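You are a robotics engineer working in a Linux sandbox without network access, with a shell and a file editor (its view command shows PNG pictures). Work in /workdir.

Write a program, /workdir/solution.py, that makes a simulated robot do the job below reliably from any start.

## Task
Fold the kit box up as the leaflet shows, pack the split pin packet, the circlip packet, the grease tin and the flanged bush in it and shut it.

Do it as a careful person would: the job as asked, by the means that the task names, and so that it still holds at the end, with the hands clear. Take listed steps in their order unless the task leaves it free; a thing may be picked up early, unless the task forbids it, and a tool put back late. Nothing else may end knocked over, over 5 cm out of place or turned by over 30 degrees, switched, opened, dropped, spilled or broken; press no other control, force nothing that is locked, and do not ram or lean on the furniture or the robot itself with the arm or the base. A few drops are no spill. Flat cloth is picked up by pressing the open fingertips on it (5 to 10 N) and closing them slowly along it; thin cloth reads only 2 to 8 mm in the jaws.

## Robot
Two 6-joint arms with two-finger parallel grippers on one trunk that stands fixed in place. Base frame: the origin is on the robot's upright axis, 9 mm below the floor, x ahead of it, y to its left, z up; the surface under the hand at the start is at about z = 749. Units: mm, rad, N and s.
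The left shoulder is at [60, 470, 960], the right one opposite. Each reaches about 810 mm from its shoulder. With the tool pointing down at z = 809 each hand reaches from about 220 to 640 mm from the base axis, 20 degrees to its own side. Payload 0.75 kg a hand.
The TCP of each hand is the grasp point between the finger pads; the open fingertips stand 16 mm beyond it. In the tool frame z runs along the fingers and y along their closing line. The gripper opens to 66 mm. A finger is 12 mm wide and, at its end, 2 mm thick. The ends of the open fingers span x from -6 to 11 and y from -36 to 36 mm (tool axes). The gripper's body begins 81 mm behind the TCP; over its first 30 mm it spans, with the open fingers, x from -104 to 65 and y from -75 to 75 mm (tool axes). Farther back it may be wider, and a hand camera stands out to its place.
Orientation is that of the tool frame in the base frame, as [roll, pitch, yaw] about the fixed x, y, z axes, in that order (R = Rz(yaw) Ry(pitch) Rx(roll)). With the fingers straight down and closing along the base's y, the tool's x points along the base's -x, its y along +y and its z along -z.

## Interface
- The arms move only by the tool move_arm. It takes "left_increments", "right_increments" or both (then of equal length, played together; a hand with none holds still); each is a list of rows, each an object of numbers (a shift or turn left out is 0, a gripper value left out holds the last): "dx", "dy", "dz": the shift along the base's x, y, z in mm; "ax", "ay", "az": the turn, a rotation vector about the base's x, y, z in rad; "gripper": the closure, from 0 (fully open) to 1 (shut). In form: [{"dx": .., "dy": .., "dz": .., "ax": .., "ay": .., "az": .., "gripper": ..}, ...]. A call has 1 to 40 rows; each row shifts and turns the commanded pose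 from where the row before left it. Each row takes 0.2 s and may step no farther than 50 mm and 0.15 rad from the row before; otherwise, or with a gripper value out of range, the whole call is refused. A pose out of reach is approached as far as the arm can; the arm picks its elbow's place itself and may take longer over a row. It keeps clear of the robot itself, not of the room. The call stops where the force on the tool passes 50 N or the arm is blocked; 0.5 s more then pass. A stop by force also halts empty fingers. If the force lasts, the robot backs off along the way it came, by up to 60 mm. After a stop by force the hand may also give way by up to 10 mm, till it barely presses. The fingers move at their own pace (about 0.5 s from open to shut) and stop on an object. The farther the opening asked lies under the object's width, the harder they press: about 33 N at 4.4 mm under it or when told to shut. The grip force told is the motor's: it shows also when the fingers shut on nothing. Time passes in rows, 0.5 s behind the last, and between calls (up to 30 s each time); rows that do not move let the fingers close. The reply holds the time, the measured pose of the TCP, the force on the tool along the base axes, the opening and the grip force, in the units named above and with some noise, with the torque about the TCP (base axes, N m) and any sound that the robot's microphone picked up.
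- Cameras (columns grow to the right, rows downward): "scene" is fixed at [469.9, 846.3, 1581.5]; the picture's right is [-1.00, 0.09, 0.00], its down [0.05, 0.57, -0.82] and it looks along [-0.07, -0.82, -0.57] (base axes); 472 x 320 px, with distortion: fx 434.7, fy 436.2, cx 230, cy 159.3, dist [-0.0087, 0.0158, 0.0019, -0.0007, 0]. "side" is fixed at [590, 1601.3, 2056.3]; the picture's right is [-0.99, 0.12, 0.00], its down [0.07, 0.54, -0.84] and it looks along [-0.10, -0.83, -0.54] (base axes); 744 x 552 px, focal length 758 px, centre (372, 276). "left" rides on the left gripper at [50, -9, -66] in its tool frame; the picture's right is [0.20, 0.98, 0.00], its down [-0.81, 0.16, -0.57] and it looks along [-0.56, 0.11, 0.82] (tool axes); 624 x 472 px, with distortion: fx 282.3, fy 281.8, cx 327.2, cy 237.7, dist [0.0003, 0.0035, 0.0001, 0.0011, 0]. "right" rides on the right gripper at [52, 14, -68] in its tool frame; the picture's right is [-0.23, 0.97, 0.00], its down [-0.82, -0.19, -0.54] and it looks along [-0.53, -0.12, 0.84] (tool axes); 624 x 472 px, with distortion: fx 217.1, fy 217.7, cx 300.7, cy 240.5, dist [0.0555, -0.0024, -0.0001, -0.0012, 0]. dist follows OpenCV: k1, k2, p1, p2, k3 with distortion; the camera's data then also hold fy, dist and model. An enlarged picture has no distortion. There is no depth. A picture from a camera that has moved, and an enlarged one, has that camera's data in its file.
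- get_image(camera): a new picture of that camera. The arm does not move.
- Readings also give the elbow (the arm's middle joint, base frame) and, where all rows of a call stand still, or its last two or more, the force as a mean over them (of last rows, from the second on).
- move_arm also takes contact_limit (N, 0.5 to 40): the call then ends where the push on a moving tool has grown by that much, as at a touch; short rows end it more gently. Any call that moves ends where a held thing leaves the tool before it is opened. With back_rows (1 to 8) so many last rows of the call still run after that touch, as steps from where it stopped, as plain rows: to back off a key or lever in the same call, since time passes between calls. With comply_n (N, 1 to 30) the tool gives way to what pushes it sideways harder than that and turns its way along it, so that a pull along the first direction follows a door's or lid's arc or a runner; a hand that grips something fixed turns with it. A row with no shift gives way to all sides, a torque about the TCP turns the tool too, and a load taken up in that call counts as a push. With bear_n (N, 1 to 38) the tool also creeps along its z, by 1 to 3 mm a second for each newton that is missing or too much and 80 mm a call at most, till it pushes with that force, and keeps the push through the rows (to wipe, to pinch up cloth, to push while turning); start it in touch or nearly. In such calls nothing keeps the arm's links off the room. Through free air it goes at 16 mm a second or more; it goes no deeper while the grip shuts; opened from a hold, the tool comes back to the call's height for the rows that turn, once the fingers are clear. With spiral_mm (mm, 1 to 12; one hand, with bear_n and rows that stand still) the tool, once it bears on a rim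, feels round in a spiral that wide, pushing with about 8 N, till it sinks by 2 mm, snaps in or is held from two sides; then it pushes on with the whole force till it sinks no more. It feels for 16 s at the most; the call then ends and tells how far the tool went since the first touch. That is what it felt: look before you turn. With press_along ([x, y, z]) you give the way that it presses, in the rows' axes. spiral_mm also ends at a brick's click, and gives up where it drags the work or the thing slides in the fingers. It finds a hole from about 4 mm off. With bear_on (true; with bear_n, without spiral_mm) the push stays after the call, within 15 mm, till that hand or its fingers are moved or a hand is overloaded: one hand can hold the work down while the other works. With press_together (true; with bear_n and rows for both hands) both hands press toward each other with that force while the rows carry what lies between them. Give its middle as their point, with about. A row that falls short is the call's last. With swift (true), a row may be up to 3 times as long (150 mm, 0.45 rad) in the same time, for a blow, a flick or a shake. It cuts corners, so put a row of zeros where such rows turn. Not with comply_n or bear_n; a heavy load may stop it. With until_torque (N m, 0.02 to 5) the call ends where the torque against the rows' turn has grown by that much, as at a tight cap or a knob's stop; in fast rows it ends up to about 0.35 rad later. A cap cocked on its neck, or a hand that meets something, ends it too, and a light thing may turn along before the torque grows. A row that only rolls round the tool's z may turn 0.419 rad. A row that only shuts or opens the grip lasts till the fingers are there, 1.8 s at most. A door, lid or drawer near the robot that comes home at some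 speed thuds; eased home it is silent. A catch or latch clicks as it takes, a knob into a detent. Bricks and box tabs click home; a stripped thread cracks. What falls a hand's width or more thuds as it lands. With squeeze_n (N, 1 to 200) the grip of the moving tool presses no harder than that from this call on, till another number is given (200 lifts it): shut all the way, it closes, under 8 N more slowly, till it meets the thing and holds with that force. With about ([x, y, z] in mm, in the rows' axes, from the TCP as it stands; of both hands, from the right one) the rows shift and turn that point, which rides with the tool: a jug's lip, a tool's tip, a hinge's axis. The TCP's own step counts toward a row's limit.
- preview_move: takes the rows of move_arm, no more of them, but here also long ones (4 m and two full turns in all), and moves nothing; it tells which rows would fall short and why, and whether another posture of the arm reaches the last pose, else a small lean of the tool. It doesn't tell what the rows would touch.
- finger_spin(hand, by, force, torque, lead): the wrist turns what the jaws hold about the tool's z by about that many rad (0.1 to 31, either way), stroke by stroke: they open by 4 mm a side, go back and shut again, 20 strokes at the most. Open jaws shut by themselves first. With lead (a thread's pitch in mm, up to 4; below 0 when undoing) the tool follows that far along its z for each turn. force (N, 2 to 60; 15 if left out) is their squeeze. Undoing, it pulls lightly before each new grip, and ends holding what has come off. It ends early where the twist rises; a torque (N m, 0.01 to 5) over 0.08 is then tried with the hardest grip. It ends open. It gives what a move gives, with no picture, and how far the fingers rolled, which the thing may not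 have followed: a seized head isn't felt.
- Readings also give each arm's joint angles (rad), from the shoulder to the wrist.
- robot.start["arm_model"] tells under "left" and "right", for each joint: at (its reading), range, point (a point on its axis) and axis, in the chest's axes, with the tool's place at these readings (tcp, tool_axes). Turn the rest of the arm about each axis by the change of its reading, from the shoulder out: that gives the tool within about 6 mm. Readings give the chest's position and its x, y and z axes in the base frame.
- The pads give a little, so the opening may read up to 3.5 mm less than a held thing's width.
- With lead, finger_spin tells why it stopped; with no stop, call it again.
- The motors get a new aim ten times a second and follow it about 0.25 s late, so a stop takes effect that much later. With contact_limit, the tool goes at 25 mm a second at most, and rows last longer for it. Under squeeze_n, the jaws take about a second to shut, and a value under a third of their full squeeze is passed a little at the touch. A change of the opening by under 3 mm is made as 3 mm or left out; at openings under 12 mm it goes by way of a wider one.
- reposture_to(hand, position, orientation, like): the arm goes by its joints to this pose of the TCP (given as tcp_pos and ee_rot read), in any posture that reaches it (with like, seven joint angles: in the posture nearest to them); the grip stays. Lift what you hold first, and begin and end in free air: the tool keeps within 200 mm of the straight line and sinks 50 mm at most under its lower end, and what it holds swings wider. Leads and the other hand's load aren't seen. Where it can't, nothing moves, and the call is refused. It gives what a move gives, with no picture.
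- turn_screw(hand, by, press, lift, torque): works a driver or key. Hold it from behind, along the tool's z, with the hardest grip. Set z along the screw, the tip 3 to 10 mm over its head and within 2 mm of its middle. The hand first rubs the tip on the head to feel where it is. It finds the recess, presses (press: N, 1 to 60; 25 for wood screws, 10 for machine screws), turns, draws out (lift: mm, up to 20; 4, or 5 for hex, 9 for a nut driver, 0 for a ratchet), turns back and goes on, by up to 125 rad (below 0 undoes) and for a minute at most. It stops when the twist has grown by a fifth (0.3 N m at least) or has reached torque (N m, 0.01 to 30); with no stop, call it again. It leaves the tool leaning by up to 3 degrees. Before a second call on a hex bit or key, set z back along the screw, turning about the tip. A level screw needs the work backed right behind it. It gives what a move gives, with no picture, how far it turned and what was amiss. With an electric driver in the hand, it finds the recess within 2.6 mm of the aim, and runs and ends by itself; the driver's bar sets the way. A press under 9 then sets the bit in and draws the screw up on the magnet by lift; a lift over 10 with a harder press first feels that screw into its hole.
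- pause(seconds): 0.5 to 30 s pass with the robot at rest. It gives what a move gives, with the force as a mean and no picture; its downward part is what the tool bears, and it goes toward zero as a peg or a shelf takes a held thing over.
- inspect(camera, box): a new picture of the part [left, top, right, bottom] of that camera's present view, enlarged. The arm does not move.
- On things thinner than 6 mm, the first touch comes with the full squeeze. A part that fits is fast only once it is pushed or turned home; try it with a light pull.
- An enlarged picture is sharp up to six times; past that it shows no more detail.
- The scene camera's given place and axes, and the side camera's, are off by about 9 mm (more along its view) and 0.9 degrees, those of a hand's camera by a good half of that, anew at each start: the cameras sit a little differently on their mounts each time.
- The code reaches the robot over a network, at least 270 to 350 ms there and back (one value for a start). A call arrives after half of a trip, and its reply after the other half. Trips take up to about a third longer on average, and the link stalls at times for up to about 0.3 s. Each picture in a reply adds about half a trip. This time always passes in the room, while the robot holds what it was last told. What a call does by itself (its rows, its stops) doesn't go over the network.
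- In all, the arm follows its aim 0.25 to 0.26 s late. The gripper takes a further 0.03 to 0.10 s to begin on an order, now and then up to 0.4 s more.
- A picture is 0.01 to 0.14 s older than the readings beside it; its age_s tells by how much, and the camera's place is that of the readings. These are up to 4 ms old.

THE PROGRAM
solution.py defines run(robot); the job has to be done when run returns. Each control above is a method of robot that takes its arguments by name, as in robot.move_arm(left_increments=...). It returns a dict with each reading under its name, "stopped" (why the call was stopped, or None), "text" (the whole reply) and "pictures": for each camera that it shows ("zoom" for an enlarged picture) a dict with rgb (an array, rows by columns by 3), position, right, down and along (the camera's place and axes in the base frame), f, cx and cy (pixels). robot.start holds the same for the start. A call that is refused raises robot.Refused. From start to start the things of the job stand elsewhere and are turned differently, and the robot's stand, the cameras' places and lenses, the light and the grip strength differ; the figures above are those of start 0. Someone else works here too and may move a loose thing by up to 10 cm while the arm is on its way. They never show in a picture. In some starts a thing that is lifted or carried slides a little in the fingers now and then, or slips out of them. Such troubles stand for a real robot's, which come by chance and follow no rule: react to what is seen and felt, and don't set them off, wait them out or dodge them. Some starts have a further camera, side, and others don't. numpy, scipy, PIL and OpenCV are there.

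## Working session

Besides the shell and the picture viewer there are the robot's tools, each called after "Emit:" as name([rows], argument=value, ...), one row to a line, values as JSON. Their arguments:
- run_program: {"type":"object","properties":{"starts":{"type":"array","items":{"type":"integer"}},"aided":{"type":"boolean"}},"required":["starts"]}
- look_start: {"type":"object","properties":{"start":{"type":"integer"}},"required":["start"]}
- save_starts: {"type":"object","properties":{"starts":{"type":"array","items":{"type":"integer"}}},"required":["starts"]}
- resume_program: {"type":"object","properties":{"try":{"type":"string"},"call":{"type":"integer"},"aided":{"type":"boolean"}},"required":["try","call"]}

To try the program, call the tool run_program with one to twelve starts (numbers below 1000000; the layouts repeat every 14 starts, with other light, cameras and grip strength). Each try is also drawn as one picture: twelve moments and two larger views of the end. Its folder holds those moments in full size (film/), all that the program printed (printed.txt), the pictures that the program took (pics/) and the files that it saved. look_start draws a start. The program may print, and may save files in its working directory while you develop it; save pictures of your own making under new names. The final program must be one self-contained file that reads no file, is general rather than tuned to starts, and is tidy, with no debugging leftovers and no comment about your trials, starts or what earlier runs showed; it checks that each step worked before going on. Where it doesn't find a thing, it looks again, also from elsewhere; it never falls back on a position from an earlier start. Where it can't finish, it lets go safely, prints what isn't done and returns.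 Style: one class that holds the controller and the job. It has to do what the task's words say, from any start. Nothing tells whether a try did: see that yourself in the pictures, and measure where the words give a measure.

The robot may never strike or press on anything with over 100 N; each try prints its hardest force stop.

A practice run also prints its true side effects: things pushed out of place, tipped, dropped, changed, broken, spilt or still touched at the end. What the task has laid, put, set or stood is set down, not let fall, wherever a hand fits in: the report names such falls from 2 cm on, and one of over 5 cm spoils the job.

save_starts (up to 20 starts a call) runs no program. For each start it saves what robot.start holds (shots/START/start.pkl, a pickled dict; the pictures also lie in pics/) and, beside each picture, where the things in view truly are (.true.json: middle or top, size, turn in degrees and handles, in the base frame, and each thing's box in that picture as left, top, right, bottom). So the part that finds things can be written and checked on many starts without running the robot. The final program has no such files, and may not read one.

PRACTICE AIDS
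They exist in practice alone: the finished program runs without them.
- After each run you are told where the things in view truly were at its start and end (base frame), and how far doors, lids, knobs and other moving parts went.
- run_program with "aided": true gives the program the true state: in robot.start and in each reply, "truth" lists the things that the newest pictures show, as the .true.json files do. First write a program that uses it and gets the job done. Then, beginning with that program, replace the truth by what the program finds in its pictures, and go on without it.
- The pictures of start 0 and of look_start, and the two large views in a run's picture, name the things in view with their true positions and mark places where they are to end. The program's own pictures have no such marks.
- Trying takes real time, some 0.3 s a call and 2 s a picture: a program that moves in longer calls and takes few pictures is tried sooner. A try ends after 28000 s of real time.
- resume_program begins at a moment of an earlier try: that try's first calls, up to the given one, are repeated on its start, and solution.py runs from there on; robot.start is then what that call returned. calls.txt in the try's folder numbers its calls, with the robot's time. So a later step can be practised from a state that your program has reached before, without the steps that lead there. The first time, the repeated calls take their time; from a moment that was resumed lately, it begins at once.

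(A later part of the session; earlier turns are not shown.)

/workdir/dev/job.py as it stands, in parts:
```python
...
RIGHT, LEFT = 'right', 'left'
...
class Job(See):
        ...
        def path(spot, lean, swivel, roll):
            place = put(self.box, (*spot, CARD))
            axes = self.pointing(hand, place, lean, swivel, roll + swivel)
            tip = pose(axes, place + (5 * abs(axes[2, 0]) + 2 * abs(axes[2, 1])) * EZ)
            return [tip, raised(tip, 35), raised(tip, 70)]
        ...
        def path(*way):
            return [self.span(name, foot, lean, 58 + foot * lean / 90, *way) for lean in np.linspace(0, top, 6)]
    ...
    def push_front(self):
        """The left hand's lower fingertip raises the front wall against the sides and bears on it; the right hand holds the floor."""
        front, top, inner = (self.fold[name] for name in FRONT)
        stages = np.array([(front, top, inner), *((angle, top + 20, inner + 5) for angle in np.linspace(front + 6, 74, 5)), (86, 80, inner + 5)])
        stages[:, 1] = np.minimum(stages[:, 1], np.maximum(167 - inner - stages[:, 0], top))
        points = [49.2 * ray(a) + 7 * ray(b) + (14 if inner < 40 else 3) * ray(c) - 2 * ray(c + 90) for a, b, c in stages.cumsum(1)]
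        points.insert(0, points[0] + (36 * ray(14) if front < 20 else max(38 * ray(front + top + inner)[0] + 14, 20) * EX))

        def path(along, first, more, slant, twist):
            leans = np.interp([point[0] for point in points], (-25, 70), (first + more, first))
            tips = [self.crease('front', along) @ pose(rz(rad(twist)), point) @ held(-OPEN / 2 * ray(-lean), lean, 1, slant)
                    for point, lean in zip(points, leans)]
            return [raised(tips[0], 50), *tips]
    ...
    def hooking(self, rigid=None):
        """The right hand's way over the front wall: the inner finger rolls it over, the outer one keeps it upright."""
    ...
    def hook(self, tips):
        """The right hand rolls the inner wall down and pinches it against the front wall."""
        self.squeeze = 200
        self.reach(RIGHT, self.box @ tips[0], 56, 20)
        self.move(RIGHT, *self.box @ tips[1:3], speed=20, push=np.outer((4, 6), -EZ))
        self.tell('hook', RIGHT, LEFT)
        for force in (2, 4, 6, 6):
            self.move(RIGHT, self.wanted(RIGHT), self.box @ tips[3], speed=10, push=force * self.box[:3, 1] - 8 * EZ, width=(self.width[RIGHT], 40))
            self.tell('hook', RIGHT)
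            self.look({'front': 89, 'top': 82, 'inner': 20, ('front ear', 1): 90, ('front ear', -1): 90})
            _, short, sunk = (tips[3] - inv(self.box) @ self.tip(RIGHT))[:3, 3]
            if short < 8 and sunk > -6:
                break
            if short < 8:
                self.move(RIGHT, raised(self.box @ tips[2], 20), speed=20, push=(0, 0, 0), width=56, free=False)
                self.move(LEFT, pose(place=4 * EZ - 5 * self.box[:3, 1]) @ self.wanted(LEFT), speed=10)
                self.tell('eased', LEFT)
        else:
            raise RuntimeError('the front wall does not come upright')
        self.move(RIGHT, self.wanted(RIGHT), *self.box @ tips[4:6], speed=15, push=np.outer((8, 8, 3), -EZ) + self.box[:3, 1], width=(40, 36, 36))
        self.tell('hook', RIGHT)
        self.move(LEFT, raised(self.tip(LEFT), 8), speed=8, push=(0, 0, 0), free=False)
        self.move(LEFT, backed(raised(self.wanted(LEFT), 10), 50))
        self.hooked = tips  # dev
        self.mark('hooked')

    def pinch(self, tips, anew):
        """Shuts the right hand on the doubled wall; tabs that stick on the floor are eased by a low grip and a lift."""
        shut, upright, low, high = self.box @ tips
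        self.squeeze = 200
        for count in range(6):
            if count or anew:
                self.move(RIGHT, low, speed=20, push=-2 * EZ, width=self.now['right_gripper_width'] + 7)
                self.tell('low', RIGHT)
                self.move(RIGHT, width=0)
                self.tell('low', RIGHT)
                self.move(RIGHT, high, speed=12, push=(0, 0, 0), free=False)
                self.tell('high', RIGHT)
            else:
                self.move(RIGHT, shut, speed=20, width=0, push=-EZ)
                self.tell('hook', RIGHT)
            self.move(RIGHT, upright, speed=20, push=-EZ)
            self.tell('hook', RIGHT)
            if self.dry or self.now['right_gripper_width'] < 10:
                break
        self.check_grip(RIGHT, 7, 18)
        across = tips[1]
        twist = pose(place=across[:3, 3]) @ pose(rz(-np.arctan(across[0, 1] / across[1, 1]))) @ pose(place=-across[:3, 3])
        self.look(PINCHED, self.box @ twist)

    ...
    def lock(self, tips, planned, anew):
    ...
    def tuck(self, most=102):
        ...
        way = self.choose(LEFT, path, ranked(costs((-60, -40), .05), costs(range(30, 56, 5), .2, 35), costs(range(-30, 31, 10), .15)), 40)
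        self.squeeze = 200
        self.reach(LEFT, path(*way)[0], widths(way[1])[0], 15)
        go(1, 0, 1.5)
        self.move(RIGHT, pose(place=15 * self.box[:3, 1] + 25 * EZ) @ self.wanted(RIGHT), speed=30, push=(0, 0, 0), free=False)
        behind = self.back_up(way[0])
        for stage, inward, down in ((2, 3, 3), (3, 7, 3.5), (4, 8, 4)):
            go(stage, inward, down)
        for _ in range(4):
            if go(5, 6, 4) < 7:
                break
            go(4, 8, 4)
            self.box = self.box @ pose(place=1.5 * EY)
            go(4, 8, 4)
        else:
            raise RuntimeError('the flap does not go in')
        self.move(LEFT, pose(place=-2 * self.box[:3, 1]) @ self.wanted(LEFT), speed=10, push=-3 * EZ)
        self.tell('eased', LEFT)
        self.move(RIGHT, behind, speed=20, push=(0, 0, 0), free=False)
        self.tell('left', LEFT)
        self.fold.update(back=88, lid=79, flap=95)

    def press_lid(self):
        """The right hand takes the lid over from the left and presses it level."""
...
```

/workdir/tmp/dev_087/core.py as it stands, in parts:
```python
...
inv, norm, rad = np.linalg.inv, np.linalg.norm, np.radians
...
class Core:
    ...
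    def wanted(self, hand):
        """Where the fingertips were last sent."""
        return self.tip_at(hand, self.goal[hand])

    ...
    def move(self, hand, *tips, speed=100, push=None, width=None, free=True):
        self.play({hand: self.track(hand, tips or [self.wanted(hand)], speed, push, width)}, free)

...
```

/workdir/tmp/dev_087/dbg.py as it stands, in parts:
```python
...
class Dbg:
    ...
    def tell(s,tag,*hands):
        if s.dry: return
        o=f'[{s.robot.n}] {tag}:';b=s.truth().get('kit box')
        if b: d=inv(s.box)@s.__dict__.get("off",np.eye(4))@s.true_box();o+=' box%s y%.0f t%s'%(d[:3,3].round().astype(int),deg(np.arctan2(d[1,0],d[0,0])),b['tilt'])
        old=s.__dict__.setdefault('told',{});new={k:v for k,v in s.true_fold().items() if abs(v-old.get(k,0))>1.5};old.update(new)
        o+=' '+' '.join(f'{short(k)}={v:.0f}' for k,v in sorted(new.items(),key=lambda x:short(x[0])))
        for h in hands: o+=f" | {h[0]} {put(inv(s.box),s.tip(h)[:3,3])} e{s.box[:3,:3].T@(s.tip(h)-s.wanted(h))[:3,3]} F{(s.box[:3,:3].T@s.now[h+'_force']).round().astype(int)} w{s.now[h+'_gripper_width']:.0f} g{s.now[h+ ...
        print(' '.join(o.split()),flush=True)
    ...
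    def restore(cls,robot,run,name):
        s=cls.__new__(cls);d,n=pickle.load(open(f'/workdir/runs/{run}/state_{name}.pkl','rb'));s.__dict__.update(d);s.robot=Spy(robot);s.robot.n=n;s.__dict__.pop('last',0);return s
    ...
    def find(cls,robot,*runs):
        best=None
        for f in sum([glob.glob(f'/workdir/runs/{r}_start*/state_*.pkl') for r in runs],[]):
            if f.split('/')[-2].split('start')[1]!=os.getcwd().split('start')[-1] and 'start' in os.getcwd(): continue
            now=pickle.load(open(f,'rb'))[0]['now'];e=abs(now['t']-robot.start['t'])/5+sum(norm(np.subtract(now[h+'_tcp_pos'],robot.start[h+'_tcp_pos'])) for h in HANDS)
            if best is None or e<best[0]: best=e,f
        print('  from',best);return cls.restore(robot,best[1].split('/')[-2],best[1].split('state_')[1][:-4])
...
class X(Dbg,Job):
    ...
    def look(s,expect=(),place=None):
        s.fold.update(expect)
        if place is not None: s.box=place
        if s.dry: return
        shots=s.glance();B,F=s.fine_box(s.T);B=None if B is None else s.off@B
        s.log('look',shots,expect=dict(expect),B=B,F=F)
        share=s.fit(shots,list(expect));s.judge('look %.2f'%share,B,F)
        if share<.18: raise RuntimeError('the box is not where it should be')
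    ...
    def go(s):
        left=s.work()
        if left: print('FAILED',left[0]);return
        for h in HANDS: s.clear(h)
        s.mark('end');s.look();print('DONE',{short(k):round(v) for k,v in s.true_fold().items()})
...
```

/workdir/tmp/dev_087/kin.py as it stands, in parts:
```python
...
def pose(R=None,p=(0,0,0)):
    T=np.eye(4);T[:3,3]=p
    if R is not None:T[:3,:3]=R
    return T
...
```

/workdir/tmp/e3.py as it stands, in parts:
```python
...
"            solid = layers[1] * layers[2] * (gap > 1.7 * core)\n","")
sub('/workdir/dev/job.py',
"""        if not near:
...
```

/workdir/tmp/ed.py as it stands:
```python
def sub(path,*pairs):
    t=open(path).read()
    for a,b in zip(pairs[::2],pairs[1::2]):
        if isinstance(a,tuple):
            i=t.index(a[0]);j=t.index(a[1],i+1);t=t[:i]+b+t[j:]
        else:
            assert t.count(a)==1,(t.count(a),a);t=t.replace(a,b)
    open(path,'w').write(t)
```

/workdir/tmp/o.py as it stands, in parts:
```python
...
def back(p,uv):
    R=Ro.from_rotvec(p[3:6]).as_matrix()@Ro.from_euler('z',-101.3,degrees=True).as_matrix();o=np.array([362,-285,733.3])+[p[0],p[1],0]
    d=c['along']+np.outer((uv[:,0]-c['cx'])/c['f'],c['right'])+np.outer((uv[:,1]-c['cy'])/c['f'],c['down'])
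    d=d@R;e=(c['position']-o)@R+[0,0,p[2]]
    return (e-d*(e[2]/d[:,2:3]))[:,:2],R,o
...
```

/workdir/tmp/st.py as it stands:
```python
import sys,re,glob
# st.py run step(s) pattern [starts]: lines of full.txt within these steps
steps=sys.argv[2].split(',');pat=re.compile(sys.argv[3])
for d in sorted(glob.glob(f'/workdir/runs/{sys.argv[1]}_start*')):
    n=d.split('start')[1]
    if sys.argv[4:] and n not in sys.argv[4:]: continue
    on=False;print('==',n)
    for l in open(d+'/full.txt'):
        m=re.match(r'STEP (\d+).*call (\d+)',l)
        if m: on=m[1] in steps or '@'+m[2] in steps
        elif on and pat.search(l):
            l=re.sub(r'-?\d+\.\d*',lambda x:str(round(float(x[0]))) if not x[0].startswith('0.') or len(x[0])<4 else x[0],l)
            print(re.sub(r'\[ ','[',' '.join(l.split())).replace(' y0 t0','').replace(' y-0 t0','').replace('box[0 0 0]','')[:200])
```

Emit:
resume_program(try="088_start205", call=357, aided=true)

```text
start 205: the program ran to its end; ended at 989 s after 64 calls; force stops 0; side effects: none; picture: runs/090_start205/film.png
truly, at the start (base frame, mm): kit box middle [357.0, -153.0, 744.0], turned -129.0 degrees; split pin packet middle [605.0, 50.0, 756.0], turned 35.0 degrees; kit box inside top [358.0, -154.0, 746.0], turned -129.0 degrees; circlip packet middle [527.0, -5.0, 756.0], turned -157.0 degrees; grease tin middle [524.0, 129.0, 755.0], turned -94.0 degrees; flanged bush middle [470.0, 72.0, 756.0], turned -56.0 degrees; kit box front wall middle [282.0, -92.0, 744.0], turned to -0.0 degrees (shut 90.0, open 0.0); kit box left front ear middle [360.0, 7.0, 744.0], turned to -0.0 degrees (shut 90.0, open 0.0); kit box wall top middle [260.0, -74.0, 744.0], turned to -0.0 degrees (shut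 90.0, open 0.0); kit box right side middle [277.0, -251.0, 744.0], turned to 0.0 degrees (shut 90.0, open 0.0); kit box right front ear middle [202.0, -189.0, 744.0], turned to -0.0 degrees (shut 90.0, open 0.0); kit box inner wall middle [239.0, -57.0, 744.0], turned to -0.0 degrees (shut 90.0, open 0.0); kit box back wall middle [432.0, -213.0, 744.0], turned to -0.0 degrees (shut 90.0, open 0.0); kit box left side middle [436.0, -55.0, 744.0], turned to 0.0 degrees (shut 90.0, open 0.0); kit box right back ear middle [352.0, -311.0, 744.0], turned to 0.0 degrees (shut 90.0, open 0.0); kit box left back ear middle [510.0, -115.0, 744.0], turned to 0.0 degrees (shut 90.0, open 0.0)
truly, at the end (base frame, mm): kit box middle [360.0, -219.0, 744.0], turned -149.0 degrees; split pin packet middle [605.0, 50.0, 756.0], turned 35.0 degrees; kit box inside top [361.0, -220.0, 746.0], turned -149.0 degrees; circlip packet middle [527.0, -5.0, 756.0], turned -157.0 degrees; grease tin middle [524.0, 129.0, 755.0], turned -94.0 degrees; flanged bush middle [470.0, 72.0, 756.0], turned -56.0 degrees; kit box right front ear middle [263.0, -197.0, 769.0], turned to 89.6 degrees (shut 90.0, open 0.0); kit box wall top middle [325.0, -160.0, 793.0], turned to 90.0 degrees (shut 90.0, open 0.0); kit box inner wall middle [327.0, -163.0, 769.0], turned to 89.2 degrees (shut 90.0, open 0.0); kit box front wall middle [323.0, -157.0, 769.0], turned to 89.4 degrees (shut 90.0, open 0.0); kit box right side middle [273.0, -271.0, 769.0], turned to 89.2 degrees (shut 90.0, open 0.0); kit box left side middle [448.0, -166.0, 769.0], turned to 89.2 degrees (shut 90.0, open 0.0); kit box right back ear middle [334.0, -320.0, 769.0], turned to 79.0 degrees (shut 90.0, open 0.0); kit box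 left back ear middle [462.0, -243.0, 769.0], turned to 79.3 degrees (shut 90.0, open 0.0); kit box back wall middle [410.0, -301.0, 744.0], turned to -0.3 degrees (shut 90.0, open 0.0); kit box right lid wing middle [378.0, -430.0, 762.0], turned to 100.2 degrees (shut 90.0, open 0.0)
truly, parts that move: kit box front wall turns from 90 (shut) to 0 (open) degrees: -0 at the start, -0 to 90.6 on the way, 89.4 at the end; kit box left front ear turns from 90 (shut) to 0 (open) degrees: -0 at the start, -0 to 91.4 on the way, 89.6 at the end; kit box wall top turns from 90 (shut) to 0 (open) degrees: -0 at the start, -0 to 98.2 on the way, 90 at the end; kit box right side turns from 90 (shut) to 0 (open) degrees: 0 at the start, 0 to 90.3 on the way, 89.2 at the end; kit box right front ear turns from 90 (shut) to 0 (open) degrees: -0 at the start, -0 to 92.2 on the way, 89.6 at the end; kit box inner wall turns from 90 (shut) to 0 (open) degrees: -0 at the start, -0 to 110.5 on the way, 89.2 at the end; kit box back wall turns from 90 (shut) to 0 (open) degrees: -0 at the start, -0.4 to 1.3 on the way, -0.3 at the end; kit box left side turns from 90 (shut) to 0 (open) degrees: 0 at the start, 0 to 90.4 on the way, 89.2 at the end
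```

```bash
cd /workdir; python tmp/st.py 090 7 '^\[|lock|SOUND|slip|reach|MARK|ERR' | cut -c1-200
```

```text
== 205
[358] hook: box[0 1 0] inner=60 | r [56 -60 15] e[1 6 0] F[9 6 14] w28 g19
[359] hook: box[0 1 0] front=90 inner=62 top=97 | r [56 -60 14] e[1 4 0] F[6 4 11] w24 g19
[360] low: box[0 -1 0] inner=65 top=93 | r [56 -62 7] e[1 -6 1] F[-1 -3 5] w32 g5
[361] low: box[0 -1 0] Rfe=92 | r [56 -62 7] e[1 -6 1] F[-1 -3 9] w31 g20
[362] high: box[0 -1 0] inner=67 top=91 | r [56 -62 7] e[0 2 3] F[10 5 18] w31 g18
[363] hook: box[0 -1 2] y-0 t1 Rfe=90 inner=73 top=90 | r [56 -63 13 ] e[1 1 0] F[0 0 -2] w22 g19
[364] low: box[1 -1 0] Rfe=92 inner=69 | r [56 -62 8] e[0 -6 1] F[-2 -4 7] w31 g7
[365] low: box[1 -1 0] | r [56 -62 8] e[1 -6 1 ] F[-2 -6 12] w30 g19
[366] high: box[1 -1 0] inner=71 | r [56 -63 7] e[0 2 3] F[10 5 20] w30 g18
[367] hook: box[1 -1 2] y-0 t1 Rfe=90 Rs=89 inner=77 top=87 | r [55 -64 13] e[0 0 0] F[0 0 -2] w21 g19
[368] low: box[1 -1 0] y1 t0 Rfe=92 inner=72 | r [57 -62 7] e[2 -6 0] F[1 -3 6] w30 g6
[369] low: box[1 -1 0] y1 t0 inner=74 | r [57 -62 7] e[2 -6 0] F[0 -4 12] w29 g18
[370] high: box[1 -1 0] y1 t0 | r [57 -62 6] e[2 2 2 ] F[13 6 22] w29 g16
[371] hook: box[1 -1 2] y-0 t1 Ls=89 Rfe=90 inner=80 top=85 | r [55 -64 12] e[0 1 -1] F[-1 0 -2] w20 g18
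[372] low: box[1 -1 0] Rfe=92 inner=73 top=87 | r [55 -64 7] e[0 -8 1] F[0 -3 12] w30 g8
[373] low: box[1 -1 0] inner=76 top=85 | r [55 -64 7] e[0 -8 1] F[-2 -7 10] w29 g18
[374] high: box[1 -1 0] | r [55 -64 7 ] e[0 0 2] F[10 4 19] w28 g17
[375] hook: box[1 -1 2] y-0 t1 Rfe=90 inner=84 top=82 | r [56 -64 12 ] e[0 0 -2] F[0 0 -3] w20 g19
[376] low: box[1 -1 0] Rfe=92 inner=78 top=84 | r [55 -64 8] e[0 -8 1] F[0 -4 8] w28 g8
[377] low: box[1 -1 0] inner=80 | r [54 -64 8] e[0 -8 1 ] F[1 -6 12] w27 g18
[378] high: box[1 -1 0] top=82 | r [54 -65 7] e[-1 0 3] F[12 5 22] w27 g17
[379] hook: box[2 0 2] y-0 t1 Rfe=90 inner=91 top=77 | r [56 -64 12] e[1 0 -1] F[1 0 -2] w17 g18
[382] look 0.60 BAD Rfe 80/90 BAD inner 111/93 BAD top 70/76: box[-1 -1 2] y-0 t1 inner=93
[387] ridge: box[0 0 2] y-0 t1 inner=97 top=74 | l [-65 -51 54 ] e[0 -1 0] F[1 -6 15] w0 g0 | r [52 -65 12] e[0 0 -1] F[0 1 -6] w16 g6
[389] ridge: box[0 0 2] y1 t1 | l [-64 -50 54] e[0 -1 0] F[0 -5 22] w0 g0 | r [53 -64 12] e[1 1 -1] F[-1 0 -6] w16 g7
[391] ridge:  y1 t0 | l [-64 -51 53] e[1 -1 -1] F[0 1 28] w0 g0 | r [54 -64 10] e[2 1 -3 ] F[-2 0 -4] w16 g6
[395] ridge:  y1 t0 | l [-64 -50 53] e[1 -1 -1] F[1 -6 26] w0 g0 | r [54 -64 11] e[2 1 -3] F[0 2 -6] w16 g6
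[398] low: box[0 6 0] y1 t0 | r [56 -60 6] e[1 -4 0] F[3 -1 13] w24 g3
[399] low: box[0 6 0] y1 t0 Rfe=91 inner=100 top=71 | r [55 -60 6] e[0 -4 0] F[-2 -3 7] w20 g20
[400] high: box[-1 7 0] y1 t0 inner=109 top=69 | r [55 -62 6] e[0 2 1] F[11 5 18] w14 g20
[401] hook: box[0 5 6] y-0 t1 Rfe=90 inner=110 | r [55 -64 12 ] e[0 0 -2] F[0 1 -2] w9 g20
[404] look 0.51 BAD Rfe 83/90 BAD front 83/90 BAD top 50/70: box[-1 -2 6] y-0 t1
[410] ridge: box[-1 -1 5] y-0 t3 inner=107 top=73 | l [-66 -50 56] e[-2 0 0] F[0 -3 14] w0 g0 | r [53 -71 12 ] e[0 0 -2] F[-2 1 -6] w9 g6
SOUND 412 heard: click, click
[412] ridge: box[-1 -1 5] y-0 t3 inner=101 top=80 | l [-66 -50 55 ] e[-2 0 0] F[0 -3 26] w0 g0 | r [53 -70 12] e[0 0 -2] F[-3 0 -7] w9 g7
[412] ridge: box[-1 -1 5] y-0 t3 | l [-66 -50 55 ] e[-2 0 0] F[0 -3 26] w0 g0 | r [53 -70 12] e[0 0 -2] F[-3 0 -7] w9 g7
[414] ridge: box[-1 -1 0] inner=92 top=87 | l [-64 -50 53] e[0 0 -3] F[1 2 21] w0 g0 | r [53 -71 13] e[0 0 -1] F[-1 0 -2] w14 g0
[421] look 0.58 BAD top 51/90 BAD inner 104/89: box[1 0 0] inner=89 top=90
```

```bash
cd /workdir; grep 'choose r' runs/088_start205/full.txt | tail -2; cat > solution.py <<'E'
import sys,os;sys.path[:0]=['/workdir/dev']
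from dbg import *
@guarded
def run(robot):
    s=X.restore(robot,'088_start205','hooked');print('STEP 7 call 0')
    s.choose=lambda h,path,options,*a:min((o[1] for o in options),key=lambda o:norm((inv(s.box)@path(*o)[0]-s.hooked[0])*[50,50,50,1]))
    tips=inv(s.box)@s.hooking();del s.choose
    s.lock(tips[6:],s.box,False)
E
```

```text
   choose r ((20, 25), 0, -90, 0)  18
   choose r (1, 55, 10, 0) thing 8
```

Emit:
resume_program(try="088_start205", call=357, aided=true)

```text
start 205: the program ran to its end; ended at 934 s after 34 calls; force stops 0; side effects: none; picture: runs/091_start205/film.png
truly, at the start (base frame, mm): kit box middle [357.0, -153.0, 744.0], turned -129.0 degrees; split pin packet middle [605.0, 50.0, 756.0], turned 35.0 degrees; kit box inside top [358.0, -154.0, 746.0], turned -129.0 degrees; circlip packet middle [527.0, -5.0, 756.0], turned -157.0 degrees; grease tin middle [524.0, 129.0, 755.0], turned -94.0 degrees; flanged bush middle [470.0, 72.0, 756.0], turned -56.0 degrees; kit box front wall middle [282.0, -92.0, 744.0], turned to -0.0 degrees (shut 90.0, open 0.0); kit box left front ear middle [360.0, 7.0, 744.0], turned to -0.0 degrees (shut 90.0, open 0.0); kit box wall top middle [260.0, -74.0, 744.0], turned to -0.0 degrees (shut 90.0, open 0.0); kit box right side middle [277.0, -251.0, 744.0], turned to 0.0 degrees (shut 90.0, open 0.0); kit box right front ear middle [202.0, -189.0, 744.0], turned to -0.0 degrees (shut 90.0, open 0.0); kit box inner wall middle [239.0, -57.0, 744.0], turned to -0.0 degrees (shut 90.0, open 0.0); kit box back wall middle [432.0, -213.0, 744.0], turned to -0.0 degrees (shut 90.0, open 0.0); kit box left side middle [436.0, -55.0, 744.0], turned to 0.0 degrees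 (shut 90.0, open 0.0); kit box right back ear middle [352.0, -311.0, 744.0], turned to 0.0 degrees (shut 90.0, open 0.0); kit box left back ear middle [510.0, -115.0, 744.0], turned to 0.0 degrees (shut 90.0, open 0.0)
truly, at the end (base frame, mm): kit box middle [363.0, -216.0, 744.0], turned -148.0 degrees; split pin packet middle [605.0, 50.0, 756.0], turned 35.0 degrees; kit box inside top [364.0, -217.0, 746.0], turned -148.0 degrees; circlip packet middle [527.0, -5.0, 756.0], turned -157.0 degrees; grease tin middle [524.0, 129.0, 755.0], turned -94.0 degrees; flanged bush middle [470.0, 72.0, 756.0], turned -56.0 degrees; kit box right front ear middle [266.0, -195.0, 769.0], turned to 89.6 degrees (shut 90.0, open 0.0); kit box wall top middle [327.0, -157.0, 793.0], turned to 90.1 degrees (shut 90.0, open 0.0); kit box inner wall middle [329.0, -161.0, 769.0], turned to 89.1 degrees (shut 90.0, open 0.0); kit box front wall middle [326.0, -154.0, 769.0], turned to 89.4 degrees (shut 90.0, open 0.0); kit box right side middle [276.0, -269.0, 769.0], turned to 89.2 degrees (shut 90.0, open 0.0); kit box left side middle [450.0, -162.0, 769.0], turned to 89.2 degrees (shut 90.0, open 0.0); kit box right back ear middle [338.0, -317.0, 769.0], turned to 79.2 degrees (shut 90.0, open 0.0); kit box left back ear middle [465.0, -239.0, 769.0], turned to 79.5 degrees (shut 90.0, open 0.0); kit box back wall middle [414.0, -298.0, 744.0], turned to -0.3 degrees (shut 90.0, open 0.0); kit box right lid wing middle [383.0, -427.0, 762.0], turned to 100.3 degrees (shut 90.0, open 0.0)
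truly, parts that move: kit box front wall turns from 90 (shut) to 0 (open) degrees: -0 at the start, -0 to 90.6 on the way, 89.4 at the end; kit box left front ear turns from 90 (shut) to 0 (open) degrees: -0 at the start, -0 to -0 on the way, -0 at the end; kit box wall top turns from 90 (shut) to 0 (open) degrees: -0 at the start, -0 to 98.2 on the way, 90.1 at the end; kit box right side turns from 90 (shut) to 0 (open) degrees: 0 at the start, 0 to 90.3 on the way, 89.2 at the end; kit box right front ear turns from 90 (shut) to 0 (open) degrees: -0 at the start, -0 to 92.2 on the way, 89.6 at the end; kit box inner wall turns from 90 (shut) to 0 (open) degrees: -0 at the start, -0 to 110.4 on the way, 89.1 at the end; kit box back wall turns from 90 (shut) to 0 (open) degrees: -0 at the start, -0.8 to 0.9 on the way, -0.3 at the end; kit box left side turns from 90 (shut) to 0 (open) degrees: 0 at the start, 0 to 90.4 on the way, 89.2 at the end
```

```bash
cd /workdir; python tmp/st.py 091 7 '^\[|lock|SOUND|slip|reach|MARK|ERR' | cut -c1-200
```

```text
== 205
[358] hook: box[0 1 0] y1 t0 inner=60 | r [56 -60 15] e[1 6 0] F[9 6 14] w28 g19
[359] hook: box[0 1 0] front=89 inner=62 top=96 | r [56 -60 14] e[1 4 0] F[4 3 7] w23 g18
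[360] low: box[0 -1 0] | r [55 -63 10] e[0 -2 0] F[-2 0 3] w32 g3
[361] low: box[0 -1 0] Rfe=92 inner=69 top=90 | r [55 -62 9] e[0 -1 0] F[-1 -1 12] w29 g19
[362] high: box[1 1 4] y-0 t1 Rfe=90 inner=73 | r [56 -62 15] e[1 0 -1] F[2 1 1] w21 g20
[363] hook: box[0 -1 1] top=88 | r [56 -64 14 ] e[1 1 0] F[-1 0 1] w21 g20
[364] low: box[0 -1 0] Rfe=91 Rs=89 inner=75 top=86 | r [55 -63 9] e[0 -2 0] F[-1 -2 6] w29 g4
[365] low: box[0 -1 0] | r [55 -63 9] e[0 -2 0] F[0 -2 10] w28 g18
[366] high: box[1 3 5] y-0 t1 Ls=89 Rfe=90 inner=83 top=82 | r [55 -62 15] e[0 1 -1] F[2 1 0] w18 g18
[367] hook: box[1 1 1] y-0 t1 | r [56 -63 14] e[1 1 1] F[-2 -1 0] w18 g18
[368] low: box[1 1 0] Rfe=92 inner=90 top=76 | r [57 -64 8] e[2 -2 -1] F[0 -2 7] w23 g15
[369] low: box[1 1 0] | r [57 -64 8] e[2 -2 -1] F[0 -2 8] w23 g19
[370] high: box[0 7 11] y-0 t5 Rfe=90 inner=110 top=70 | r [56 -62 15] e[1 0 -1] F[3 1 0] w9 g16
[371] hook: box[0 4 3] y-0 t1 | r [56 -64 13] e[1 0 0] F[-3 -1 -2] w9 g16
[374] look 0.56 BAD Rfe 79/90 BAD top 30/70: box[0 -2 3] y-0 t1
[380] ridge: box[-1 0 2] y1 t1 inner=106 top=74 | l [-65 -50 54] e[-1 -1 0] F[1 -5 15] w0 g0 | r [55 -69 13 ] e[1 1 0] F[-2 -1 -5] w9 g7
SOUND 382 heard: click, click
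[382] ridge: box[-1 0 2] y1 t1 inner=100 top=80 | l [-65 -50 53] e[-1 0 -1] F[1 -2 22] w0 g0 | r [56 -69 12] e[2 1 -1] F[-5 -1 -6] w9 g6
[382] ridge: box[-1 0 2] y1 t1 | l [-65 -50 53] e[-1 0 -1] F[1 -2 22] w0 g0 | r [56 -69 12] e[2 1 -1] F[-5 -1 -6] w9 g6
[384] ridge: box[0 -1 1] y1 t0 inner=92 top=87 | l [-64 -50 52] e[0 -1 -2] F[1 1 22] w0 g0 | r [55 -69 14] e[1 1 0] F[-2 -1 -2] w14 g0
[391] look 0.61 BAD Rfe 81/90 BAD top 58/90 BAD inner 96/89:  inner=89 top=90
```

```bash
cd /workdir; cat > solution.py <<'E'
import sys,os;sys.path[:0]=['/workdir/dev']
from dbg import *
@guarded
def run(robot):
    s=X.find(robot,'087');s.last=8;s.most=3;s.go()
E
```

```text
(no output)
```

Emit:
resume_program(try="087_start203", call=367, aided=true)

```text
start 203: the program ran to its end; ended at 1273 s after 183 calls; force stops 2, the hardest at 50 N; side effects: none; picture: runs/092_start203/film.png
truly, at the start (base frame, mm): kit box middle [355.0, -266.0, 735.0], turned -106.0 degrees; split pin packet middle [442.0, 47.0, 747.0], turned -49.0 degrees; kit box inside top [356.0, -266.0, 736.0], turned -106.0 degrees; circlip packet middle [422.0, -54.0, 746.0], turned -52.0 degrees; grease tin middle [350.0, 63.0, 746.0], turned 75.0 degrees; flanged bush middle [318.0, -21.0, 747.0], turned -143.0 degrees; service kit tray middle [393.0, 4.0, 740.0], turned -103.0 degrees; kit box back wall middle [447.0, -292.0, 735.0], turned to -0.0 degrees (shut 90.0, open 0.0); kit box left front ear middle [295.0, -118.0, 735.0], turned to -0.0 degrees (shut 90.0, open 0.0); kit box right side middle [320.0, -387.0, 735.0], turned to 0.0 degrees (shut 90.0, open 0.0); kit box right back ear middle [412.0, -413.0, 735.0], turned to 0.0 degrees (shut 90.0, open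 0.0); kit box left side middle [389.0, -144.0, 735.0], turned to 0.0 degrees (shut 90.0, open 0.0); kit box front wall middle [262.0, -240.0, 735.0], turned to -0.0 degrees (shut 90.0, open 0.0); kit box right front ear middle [227.0, -360.0, 735.0], turned to -0.0 degrees (shut 90.0, open 0.0); kit box wall top middle [235.0, -232.0, 735.0], turned to -0.0 degrees (shut 90.0, open 0.0); kit box lid middle [535.0, -317.0, 735.0], turned to 0.0 degrees (shut 90.0, open 0.0)
truly, at the end (base frame, mm): kit box middle [322.0, -224.0, 735.0], turned -165.0 degrees; split pin packet middle [442.0, 47.0, 747.0], turned -49.0 degrees; kit box inside top [323.0, -226.0, 737.0], turned -165.0 degrees; circlip packet middle [422.0, -54.0, 746.0], turned -52.0 degrees; grease tin middle [350.0, 63.0, 746.0], turned 75.0 degrees; flanged bush middle [318.0, -21.0, 747.0], turned -143.0 degrees; kit box right front ear middle [234.0, -177.0, 760.0], turned to 89.6 degrees (shut 90.0, open 0.0); kit box wall top middle [305.0, -158.0, 784.0], turned to 83.0 degrees (shut 90.0, open 0.0); kit box inner wall middle [306.0, -162.0, 761.0], turned to 96.1 degrees (shut 90.0, open 0.0); kit box front wall middle [304.0, -155.0, 760.0], turned to 89.5 degrees (shut 90.0, open 0.0); kit box right side middle [224.0, -250.0, 760.0], turned to 88.9 degrees (shut 90.0, open 0.0); kit box left front ear middle [375.0, -140.0, 760.0], turned to 89.6 degrees (shut 90.0, open 0.0); kit box left side middle [421.0, -198.0, 760.0], turned to 88.9 degrees (shut 90.0, open 0.0); kit box right back ear middle [268.0, -314.0, 760.0], turned to 78.8 degrees (shut 90.0, open 0.0); kit box left back ear middle [413.0, -276.0, 760.0], turned to 79.3 degrees (shut 90.0, open 0.0); kit box back wall middle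 [347.0, -317.0, 735.0], turned to -0.0 degrees (shut 90.0, open 0.0)
truly, parts that move: kit box back wall turns from 90 (shut) to 0 (open) degrees: -0 at the start, -0.4 to 0.3 on the way, -0 at the end; kit box left front ear turns from 90 (shut) to 0 (open) degrees: -0 at the start, -17.4 to 147.5 on the way, 89.6 at the end; kit box right side turns from 90 (shut) to 0 (open) degrees: 0 at the start, 0 to 142.1 on the way, 88.9 at the end; kit box right back ear turns from 90 (shut) to 0 (open) degrees: 0 at the start, -16.4 to 137 on the way, 78.8 at the end; kit box left side turns from 90 (shut) to 0 (open) degrees: 0 at the start, 0 to 142.4 on the way, 88.9 at the end; kit box front wall turns from 90 (shut) to 0 (open) degrees: -0 at the start, -0.2 to 101.9 on the way, 89.5 at the end; kit box right front ear turns from 90 (shut) to 0 (open) degrees: -0 at the start, -16.4 to 147.7 on the way, 89.6 at the end; kit box wall top turns from 90 (shut) to 0 (open) degrees: -0 at the start, -0.1 to 89.7 on the way, 83 at the end
lock the front wall: a move was stopped in row 8 (right hand): the force on the tool passed its limit at 50 N
lock the front wall: a move was stopped in row 8 (right hand): the force on the tool passed its limit at 50 N
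ERROR SystemError('enough') [('run', 5), ('go', 129), ('work', 1225), ('begin', 127)]
```

```bash
cd /workdir; python tmp/st.py 092 7 '^\[|lock|SOUND|slip|reach|MARK|ERR' | cut -c1-200
```

```text
== 203
[377] front: box[-1 0 0] Lfe=86 Ls=77 Rfe=86 front=76 top=37 | l [-94 -52 82] e[-8 9 2] F[-3 -4 2] w66 g0 | r [22 37 2] e[2 -3 -1] F[2 2 26] w65 g0
[378] front: box[-1 0 0] Lfe=137 Rfe=148 Rs=78 front=98 inner=3 top=64 | l [-93 -25 75] e[-8 3 0] F[-9 -12 11] w66 g0 | r [22 37 2] e[2 -3 -1] F[3 2 24] w65 g0
[379] front: box[-1 0 0] Lfe=124 Ls=73 Rfe=122 Rs=76 front=96 top=61 | l [-94 -28 76] e[-1 -2 1] F[2 2 9] w65 g0 | r [22 37 2] e[2 -3 -1] F[2 1 27] w65 g0
[385] look 0.63 BAD Lfe 88/124 BAD top 98/61 BAD Rfe 80/122: 
[385] front:  | l [-93 -28 76] e[-1 -2 1] F[3 0 10] w65 g0
[389] hook:  Lfe=129 Ls=78 Rfe=127 Rs=78 inner=13 | r [56 -61 54] e[2 -1 7] F[14 -11 38] w55 g0 | l [-95 -28 74] e[-3 -2 -1] F[2 2 3] w65 g0
lock the front wall: a move was stopped in row 8 (right hand): the force on the tool passed its limit at 50 N
[400] look 0.60 BAD top 85/35 BAD Lfe 88/80: box[-1 -1 0] Lfe=80 Rfe=82 front=54 inner=2 top=35
[417] review: box[-1 0 0]
[427] front: box[-1 0 0] Lfe=87 Rfe=87 front=82 | l [-89 -51 88] e[-10 10 0] F[-3 -3 2] w66 g0 | r [20 39 2] e[0 -1 -1] F[1 1 26] w66 g0
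[428] front: box[-1 0 0] Lfe=139 Ls=75 Rfe=145 Rs=77 front=99 inner=4 top=66 | l [-89 -28 80 ] e[-10 6 -2] F[-10 -11 11] w66 g0 | r [20 39 2] e[0 -1 -1] F[1 3 29] w66 g0
[429] front: box[-1 0 0] Lfe=132 Rfe=132 Rs=74 top=63 | l [-90 -30 80] e[-1 -1 0] F[5 4 7] w64 g0 | r [20 39 2 ] e[0 -1 -1 ] F[1 2 33] w66 g0
[435] look 0.65 BAD Lfe 79/133 BAD Rfe 85/132: box[-1 0 0]
[435] front: box[-1 0 0] | l [-91 -30 81] e[-1 -1 1] F[3 1 8] w64 g0
[440] hook: box[-1 0 0] Lfe=135 Rfe=136 inner=8 | r [56 -62 54] e[2 -1 7] F[13 -13 33] w54 g0 | l [-92 -30 80] e[-2 0 0] F[6 4 5] w64 g0
lock the front wall: a move was stopped in row 8 (right hand): the force on the tool passed its limit at 50 N
[451] look 0.61 BAD inner 10/2 BAD top 73/36:  Lfe=82 Ls=73 Rfe=83 front=57 inner=2 top=36
[469] review BAD inner 8/2: box[-1 0 0]
[473] carried: box[-23 -124 1] y-59 t1 | r [-81 -30 29] e[2 0 0] F[-5 3 -2] w2 g19
[478] look 0.62 BAD inner 8/2: box[0 1 0]
[491] front:  Lfe=85 Rfe=85 front=77 | l [-80 -56 86] e[5 3 -2] F[2 -5 1] w66 g1 | r [23 14 3] e[3 4 -1 ] F[3 5 24] w65 g0
[492] front:  Lfe=135 Rfe=138 front=100 top=58 | l [-80 -30 81] e[5 3 -1 ] F[3 -8 9] w65 g0 | r [23 14 3] e[3 4 -1] F[4 4 26] w65 g0
[493] front:  Lfe=140 Ls=71 Rs=71 front=102 | l [-80 -28 80] e[0 2 -1 ] F[3 -8 12] w64 g0 | r [23 14 3] e[3 4 -1] F[3 6 23] w65 g0
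[499] look 0.60 BAD Lfe 80/140 BAD Rfe 85/140:  Rfe=140
[499] front:  | l [-80 -28 80 ] e[0 2 -1] F[2 -7 12] w64 g0
[504] hook:  Lfe=144 Ls=73 Rfe=144 Rs=73 inner=5 top=61 | r [71 -61 53] e[1 0 7] F[3 1 22] w57 g2 | l [-80 -28 79] e[1 3 -2] F[1 -3 10] w64 g0
[505] hook:  Lfe=146 Rfe=146 top=64 | r [71 -52 54] e[1 -2 10] F[3 -2 21] w41 g1
[509] look 0.64 BAD Rfe 109/148 BAD Lfe 95/148 BAD top 56/65 BAD inner 16/5:  Ls=74 Rs=74
[511] eased: box[-1 3 0] y2 t0 Lfe=122 Ls=73 Rfe=122 front=96 inner=3 top=57 | l [-80 -33 82] e[1 2 -3] F[-3 4 9] w64 g0
[512] hook: box[-1 3 0] y2 t0 Lfe=128 Ls=80 Rfe=128 Rs=80 inner=14 top=63 | r [69 -50 55] e[-1 1 11] F[5 0 39] w41 g3
[516] look 0.60 BAD Rfe 100/129 BAD Lfe 76/129 BAD top 92/66 BAD inner 35/13 BAD Rs 72/81 BAD Ls 74/81: box[-2 -1 0] top=66
[518] eased: box[-3 3 0] y1 t0 Lfe=100 Ls=81 Rfe=98 Rs=82 front=89 inner=3 top=62 | l [-80 -41 82] e[1 1 -7] F[0 1 6] w64 g0
[519] hook: box[-3 3 0] y1 t0 Lfe=104 Ls=85 Rfe=102 Rs=85 front=91 inner=35 top=60 | r [70 -47 49] e[0 3 4] F[3 -5 18] w40 g2
[523] look 0.64 BAD Rfe 95/102 BAD Lfe 87/104 BAD top 93/62 BAD inner 21/35: box[-1 0 0]
[524] hook: box[-1 0 0] Lfe=93 Ls=89 Rfe=93 Rs=89 inner=59 top=88 | r [70 -58 18] e[0 -2 3 ] F[0 -4 10] w36 g2
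MARK hooked 526
[527] hook: box[-1 2 0] y1 t0 inner=79 top=84 | r [70 -61 18] e[0 5 3] F[7 12 20] w22 g18
[528] hook: box[-1 3 0] y1 t0 Lfe=90 Rfe=90 inner=110 top=70 | r [70 -66 18] e[0 -1 4] F[3 2 12] w8 g19
[531] look 0.72: box[0 -1 0]
[538] ridge: box[0 -1 0] inner=105 top=75 | l [-50 -50 52] e[0 -1 -2 ] F[1 -4 11] w0 g0 | r [70 -69 17] e[0 -2 4] F[3 1 8] w9 g7
SOUND 539 heard: click, click
[540] ridge: box[0 -1 0] inner=100 top=80 | l [-50 -50 52] e[0 -1 -3] F[1 0 19] w0 g0 | r [70 -69 16] e[0 -2 3] F[4 2 14] w9 g7
[540] ridge: box[0 -1 0] | l [-50 -50 52] e[0 -1 -3] F[1 0 19] w0 g0 | r [70 -69 16] e[0 -2 3] F[4 2 14] w9 g7
[542] ridge: box[0 -1 0] inner=97 top=82 | l [-49 -51 51] e[1 -1 -3] F[-1 3 20] w0 g0 | r [69 -68 14] e[-1 -1 0 ] F[2 1 0] w14 g0
[550] look 0.71:  front=90
```

```bash
cd /workdir; for r in 085 087; do for d in runs/${r}_start*; do grep -m1 '\] hook:' $d/full.txt | sed 's/.*| r \(.*\)| l.*/\1/' | awk -F'e' '{print $2}' | tr '\n' ' '; done; echo; done; cat > tmp/e1.py <<'E'
from ed import sub
sub('/workdir/dev/job.py',
("        self.move(RIGHT, *self.box @ tips[1:3], speed=20","        else:\n            raise RuntimeError('the front wall does not come"),
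'''        for _ in range(4):
            self.move(RIGHT, *self.box @ tips[1:3], speed=20, push=np.outer((4, 6), -EZ))
            self.tell('hook', RIGHT, LEFT)
            if (self.tip(RIGHT) - self.wanted(RIGHT))[2, 3] < 5:
                break
            self.move(RIGHT, self.box @ tips[0], speed=30, push=(0, 0, 0), free=False)
            self.move(LEFT, pose(place=2 * EZ - 5 * self.box[:3, 1]) @ self.wanted(LEFT), speed=10)
            self.tell('eased', LEFT)
        for force in (2, 4, 6):
            self.move(RIGHT, self.wanted(RIGHT), self.box @ tips[3], speed=10, push=force * self.box[:3, 1] - 8 * EZ, width=(self.width[RIGHT], 40))
            self.tell('hook', RIGHT)
            self.look({'front': 89, 'top': 82, 'inner': 20, ('front ear', 1): 90, ('front ear', -1): 90})
            if (tips[3] - inv(self.box) @ self.tip(RIGHT))[1, 3] < 8:
                break
''',
'''"""The right hand rolls the inner wall down and pinches it against the front wall."""''',
'''"""The right hand rolls the inner wall down; where the ears are in its way, the left lets the front wall back."""''',
("        stages = np.array([(front, top, inner), *((angle","        stages[:, 1] ="),
'''        first, last = ((6, 20, 5), (74, 20, 5)) if front < 20 else ((6, 2, 0), (88, 6, 1))
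        stages = np.array([(front, top, inner), *np.linspace(np.add(first, (front, top, inner)), np.add(last, (0, top, inner)), 5), (86, 80, inner + 5)])
''',
"for count in range(6):","for count in range(7):")
E
cd tmp; python e1.py; sed -i 's/s.most=3/s.most=2/' ../solution.py
```

```text
[ 2.1 -2.6 1.3] F[ 3 -5 15] w55 g0  [ 1.1 -0.7 0.6] F[-1 -2 7] w57 g0  [ 0.6 -1.9 -1.1] F[-2 0 6] w56 g0  [ 0.7 -1.4 1.8] F[ 0 -1 13] w56 g0  [ 1.3 -0.9 -0.8] F[ 0 -1 6] w56 g0  [ 1.1 -0.3 -0.4] F[-1 1 6] w56 g0  [ 1.5 1.1 -0.6] F[0 0 5] w56 g0  [0.5 0.2 0.9] F[ 1 -1 8] w55 g1  [ 0.4 -0.9 -0.9] F[0 0 5] w56 g1  
[0.9 1.2 0.2] F[-1 -1 6] w56 g1  [ 0.3 -0.5 -1.4] F[-2 -1 5] w56 g0  [ 2. -1.1 0.2] F[2 0 8] w56 g1  [ 2.4 -2.7 -0.9] F[-1 -2 6] w56 g0  [ 2.6 -1.6 7.3] F[ 14 -11 37] w54 g0  [ 1.2 -0.3 0.9] F[ 1 -1 13] w57 g1  [ 1.2 -0.2 -0.1] F[-1 0 6] w56 g0  [ 0.8 -0.8 -0.9] F[ 0 -2 6] w55 g0  [ 2.1 0.3 -0.4] F[-1 0 10] w56 g0  [2.6 0.7 0.1] F[ 4 -1 14] w56 g0  
```

Emit:
resume_program(try="087_start203", call=367, aided=true)

```text
start 203: the program ran to its end; ended at 1003 s after 63 calls; force stops 0; side effects: none; picture: runs/093_start203/film.png
truly, at the start (base frame, mm): kit box middle [355.0, -266.0, 735.0], turned -106.0 degrees; split pin packet middle [442.0, 47.0, 747.0], turned -49.0 degrees; kit box inside top [356.0, -266.0, 736.0], turned -106.0 degrees; circlip packet middle [422.0, -54.0, 746.0], turned -52.0 degrees; grease tin middle [350.0, 63.0, 746.0], turned 75.0 degrees; flanged bush middle [318.0, -21.0, 747.0], turned -143.0 degrees; service kit tray middle [393.0, 4.0, 740.0], turned -103.0 degrees; kit box back wall middle [447.0, -292.0, 735.0], turned to -0.0 degrees (shut 90.0, open 0.0); kit box left front ear middle [295.0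, -118.0, 735.0], turned to -0.0 degrees (shut 90.0, open 0.0); kit box right side middle [320.0, -387.0, 735.0], turned to 0.0 degrees (shut 90.0, open 0.0); kit box right back ear middle [412.0, -413.0, 735.0], turned to 0.0 degrees (shut 90.0, open 0.0); kit box left side middle [389.0, -144.0, 735.0], turned to 0.0 degrees (shut 90.0, open 0.0); kit box front wall middle [262.0, -240.0, 735.0], turned to -0.0 degrees (shut 90.0, open 0.0); kit box right front ear middle [227.0, -360.0, 735.0], turned to -0.0 degrees (shut 90.0, open 0.0); kit box wall top middle [235.0, -232.0, 735.0], turned to -0.0 degrees (shut 90.0, open 0.0); kit box lid middle [535.0, -317.0, 735.0], turned to 0.0 degrees (shut 90.0, open 0.0)
truly, at the end (base frame, mm): kit box middle [378.0, -236.0, 735.0], turned -102.0 degrees; split pin packet middle [442.0, 47.0, 747.0], turned -49.0 degrees; kit box inside top [379.0, -236.0, 737.0], turned -102.0 degrees; circlip packet middle [422.0, -54.0, 746.0], turned -52.0 degrees; grease tin middle [350.0, 63.0, 746.0], turned 75.0 degrees; flanged bush middle [318.0, -21.0, 747.0], turned -143.0 degrees; kit box right front ear middle [295.0, -292.0, 760.0], turned to 89.6 degrees (shut 90.0, open 0.0); kit box wall top middle [311.0, -221.0, 784.0], turned to 90.5 degrees (shut 90.0, open 0.0); kit box inner wall middle [314.0, -222.0, 760.0], turned to 88.6 degrees (shut 90.0, open 0.0); kit box front wall middle [307.0, -220.0, 760.0], turned to 89.4 degrees (shut 90.0, open 0.0); kit box left front ear middle [326.0, -150.0, 760.0], turned to 89.6 degrees (shut 90.0, open 0.0); kit box right side middle [356.0, -335.0, 760.0], turned to 89.2 degrees (shut 90.0, open 0.0); kit box left side middle [399.0, -136.0, 760.0], turned to 89.2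 degrees (shut 90.0, open 0.0); kit box right back ear middle [433.0, -324.0, 760.0], turned to 79.0 degrees (shut 90.0, open 0.0); kit box left back ear middle [465.0, -178.0, 760.0], turned to 79.4 degrees (shut 90.0, open 0.0); kit box back wall middle [472.0, -256.0, 735.0], turned to -0.1 degrees (shut 90.0, open 0.0)
truly, parts that move: kit box back wall turns from 90 (shut) to 0 (open) degrees: -0 at the start, -0.8 to 1.2 on the way, -0.1 at the end; kit box left front ear turns from 90 (shut) to 0 (open) degrees: -0 at the start, -0 to 116.4 on the way, 89.6 at the end; kit box right side turns from 90 (shut) to 0 (open) degrees: 0 at the start, 0 to 90 on the way, 89.2 at the end; kit box right back ear turns from 90 (shut) to 0 (open) degrees: 0 at the start, 0 to 79.1 on the way, 79 at the end; kit box left side turns from 90 (shut) to 0 (open) degrees: 0 at the start, 0 to 90 on the way, 89.2 at the end; kit box front wall turns from 90 (shut) to 0 (open) degrees: -0 at the start, -0 to 94.4 on the way, 89.4 at the end; kit box right front ear turns from 90 (shut) to 0 (open) degrees: -0 at the start, -0 to 118.6 on the way, 89.6 at the end; kit box wall top turns from 90 (shut) to 0 (open) degrees: -0 at the start, -0 to 96.6 on the way, 90.5 at the end
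ERROR SystemError('enough') [('run', 5), ('go', 129), ('work', 1227), ('begin', 127)]
```

```bash
cd /workdir; python tmp/st.py 093 7 '^\[|lock|SOUND|slip|reach|MARK|ERR' | cut -c1-200
```

```text
== 203
[378] front: box[-1 0 0] Lfe=86 Ls=77 Rfe=86 front=76 | l [-100 -50 86] e[-14 15 2] F[-5 -6 1] w66 g0 | r [22 38 2] e[2 -2 -1] F[2 3 31] w65 g0
[379] front: box[-1 0 0] Lfe=116 Ls=80 Rfe=119 Rs=79 front=94 inner=6 top=63 | l [-96 -22 77] e[-11 5 1] F[-14 -14 14] w66 g0 | r [22 38 2 ] e[2 -2 -1 ] F[0 6 28] w65 g0
[380] front: box[-1 0 0] Rfe=116 | l [-96 -24 76] e[-1 0 0] F[5 4 8] w65 g0 | r [21 38 2] e[1 -2 -1] F[-2 5 33] w66 g0
[386] look 0.67 BAD Lfe 88/114 BAD top 71/64 BAD Rfe 80/116: 
[386] front:  | l [-96 -24 76] e[-1 0 0] F[5 3 7] w65 g0
[391] hook:  Ls=82 Rfe=118 Rs=81 inner=24 top=57 | r [55 -62 53] e[2 -2 6] F[13 -10 33] w54 g0 | l [-98 -24 75] e[-3 0 -2 ] F[4 5 4] w65 g0
[393] eased:  Lfe=104 Rfe=105 front=89 inner=16 top=63 | l [-98 -29 76] e[-2 0 -3] F[3 4 8] w65 g0
[394] hook:  Lfe=107 Ls=85 Rfe=108 Rs=85 front=92 inner=29 top=62 | r [56 -61 49 ] e[2 -1 2] F[3 -4 18] w56 g0 | l [-100 -29 73] e[-5 0 -6] F[3 3 2] w66 g0
[395] hook:  inner=39 top=59 | r [54 -53 48] e[2 -3 3] F[10 -13 26] w39 g0
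[399] look 0.69 BAD Rfe 85/107 BAD top 95/60 BAD inner 20/41 BAD Lfe 90/106 BAD front 108/91:  Ls=87 Rs=87 inner=41 top=60
slip stop 13
[401] hook: box[-2 2 0] Lfe=90 Ls=90 Rfe=90 Rs=90 inner=53 top=96 | r [52 -56 16] e[-1 1 2] F[5 -5 11] w38 g6
MARK hooked 403
[404] hook: box[-6 1 2] y3 t1 inner=63 top=94 | r [51 -58 20] e[-4 9 6] F[-1 3 1] w25 g18
[405] hook: box[-6 -1 0] y4 t0 front=89 inner=84 top=82 | r [53 -62 19] e[-1 3 5] F[1 -1 7] w18 g16
[406] low: box[-6 -4 0] y4 t0 front=90 inner=80 | r [52 -63 14] e[-2 -1 5] F[5 -5 11] w26 g7
[407] low: box[-6 -4 0] y4 t0 Lfe=92 Rfe=92 inner=83 | r [52 -63 14] e[-2 -2 5] F[7 -8 15] w25 g19
[408] high: box[-11 3 11] y7 t6 Lfe=90 Ls=88 Rfe=90 Rs=88 inner=111 top=69 | r [51 -60 20] e[-3 3 3] F[-3 1 -2] w8 g22
[409] hook: box[-10 -1 1] y8 t0 | r [52 -61 16] e[-2 3 3] F[2 0 2] w8 g23
[412] look 0.65 BAD front 102/90 BAD top 40/69: box[0 0 1] y1 t0
[416] ridge: box[-1 0 0] y1 t0 inner=108 top=72 | l [-61 -53 50] e[-2 0 0] F[-3 -2 13] w0 g0 | r [54 -68 16] e[-2 4 2] F[1 -1 -2] w9 g6
[418] ridge: box[-1 0 1] y1 t1 inner=103 top=78 | l [-62 -54 49] e[-2 -1 -1] F[1 1 19] w0 g0 | r [54 -68 15] e[-2 4 2] F[2 -4 4] w9 g7
SOUND 419 heard: click, click
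[420] ridge: box[-1 0 0] y1 t0 inner=100 top=80 | l [-62 -54 48] e[-2 -1 -1] F[0 1 25] w0 g0 | r [54 -68 15 ] e[-2 3 2] F[-1 1 3] w9 g7
[422] ridge: box[-1 0 0] y1 t0 inner=89 top=90 | l [-62 -54 48] e[-3 -1 -2] F[2 3 23] w0 g0 | r [54 -69 15] e[-1 3 1] F[1 -1 0] w14 g0
[430] look 0.67 BAD top 82/90 BAD inner 105/89: box[1 1 0]
```

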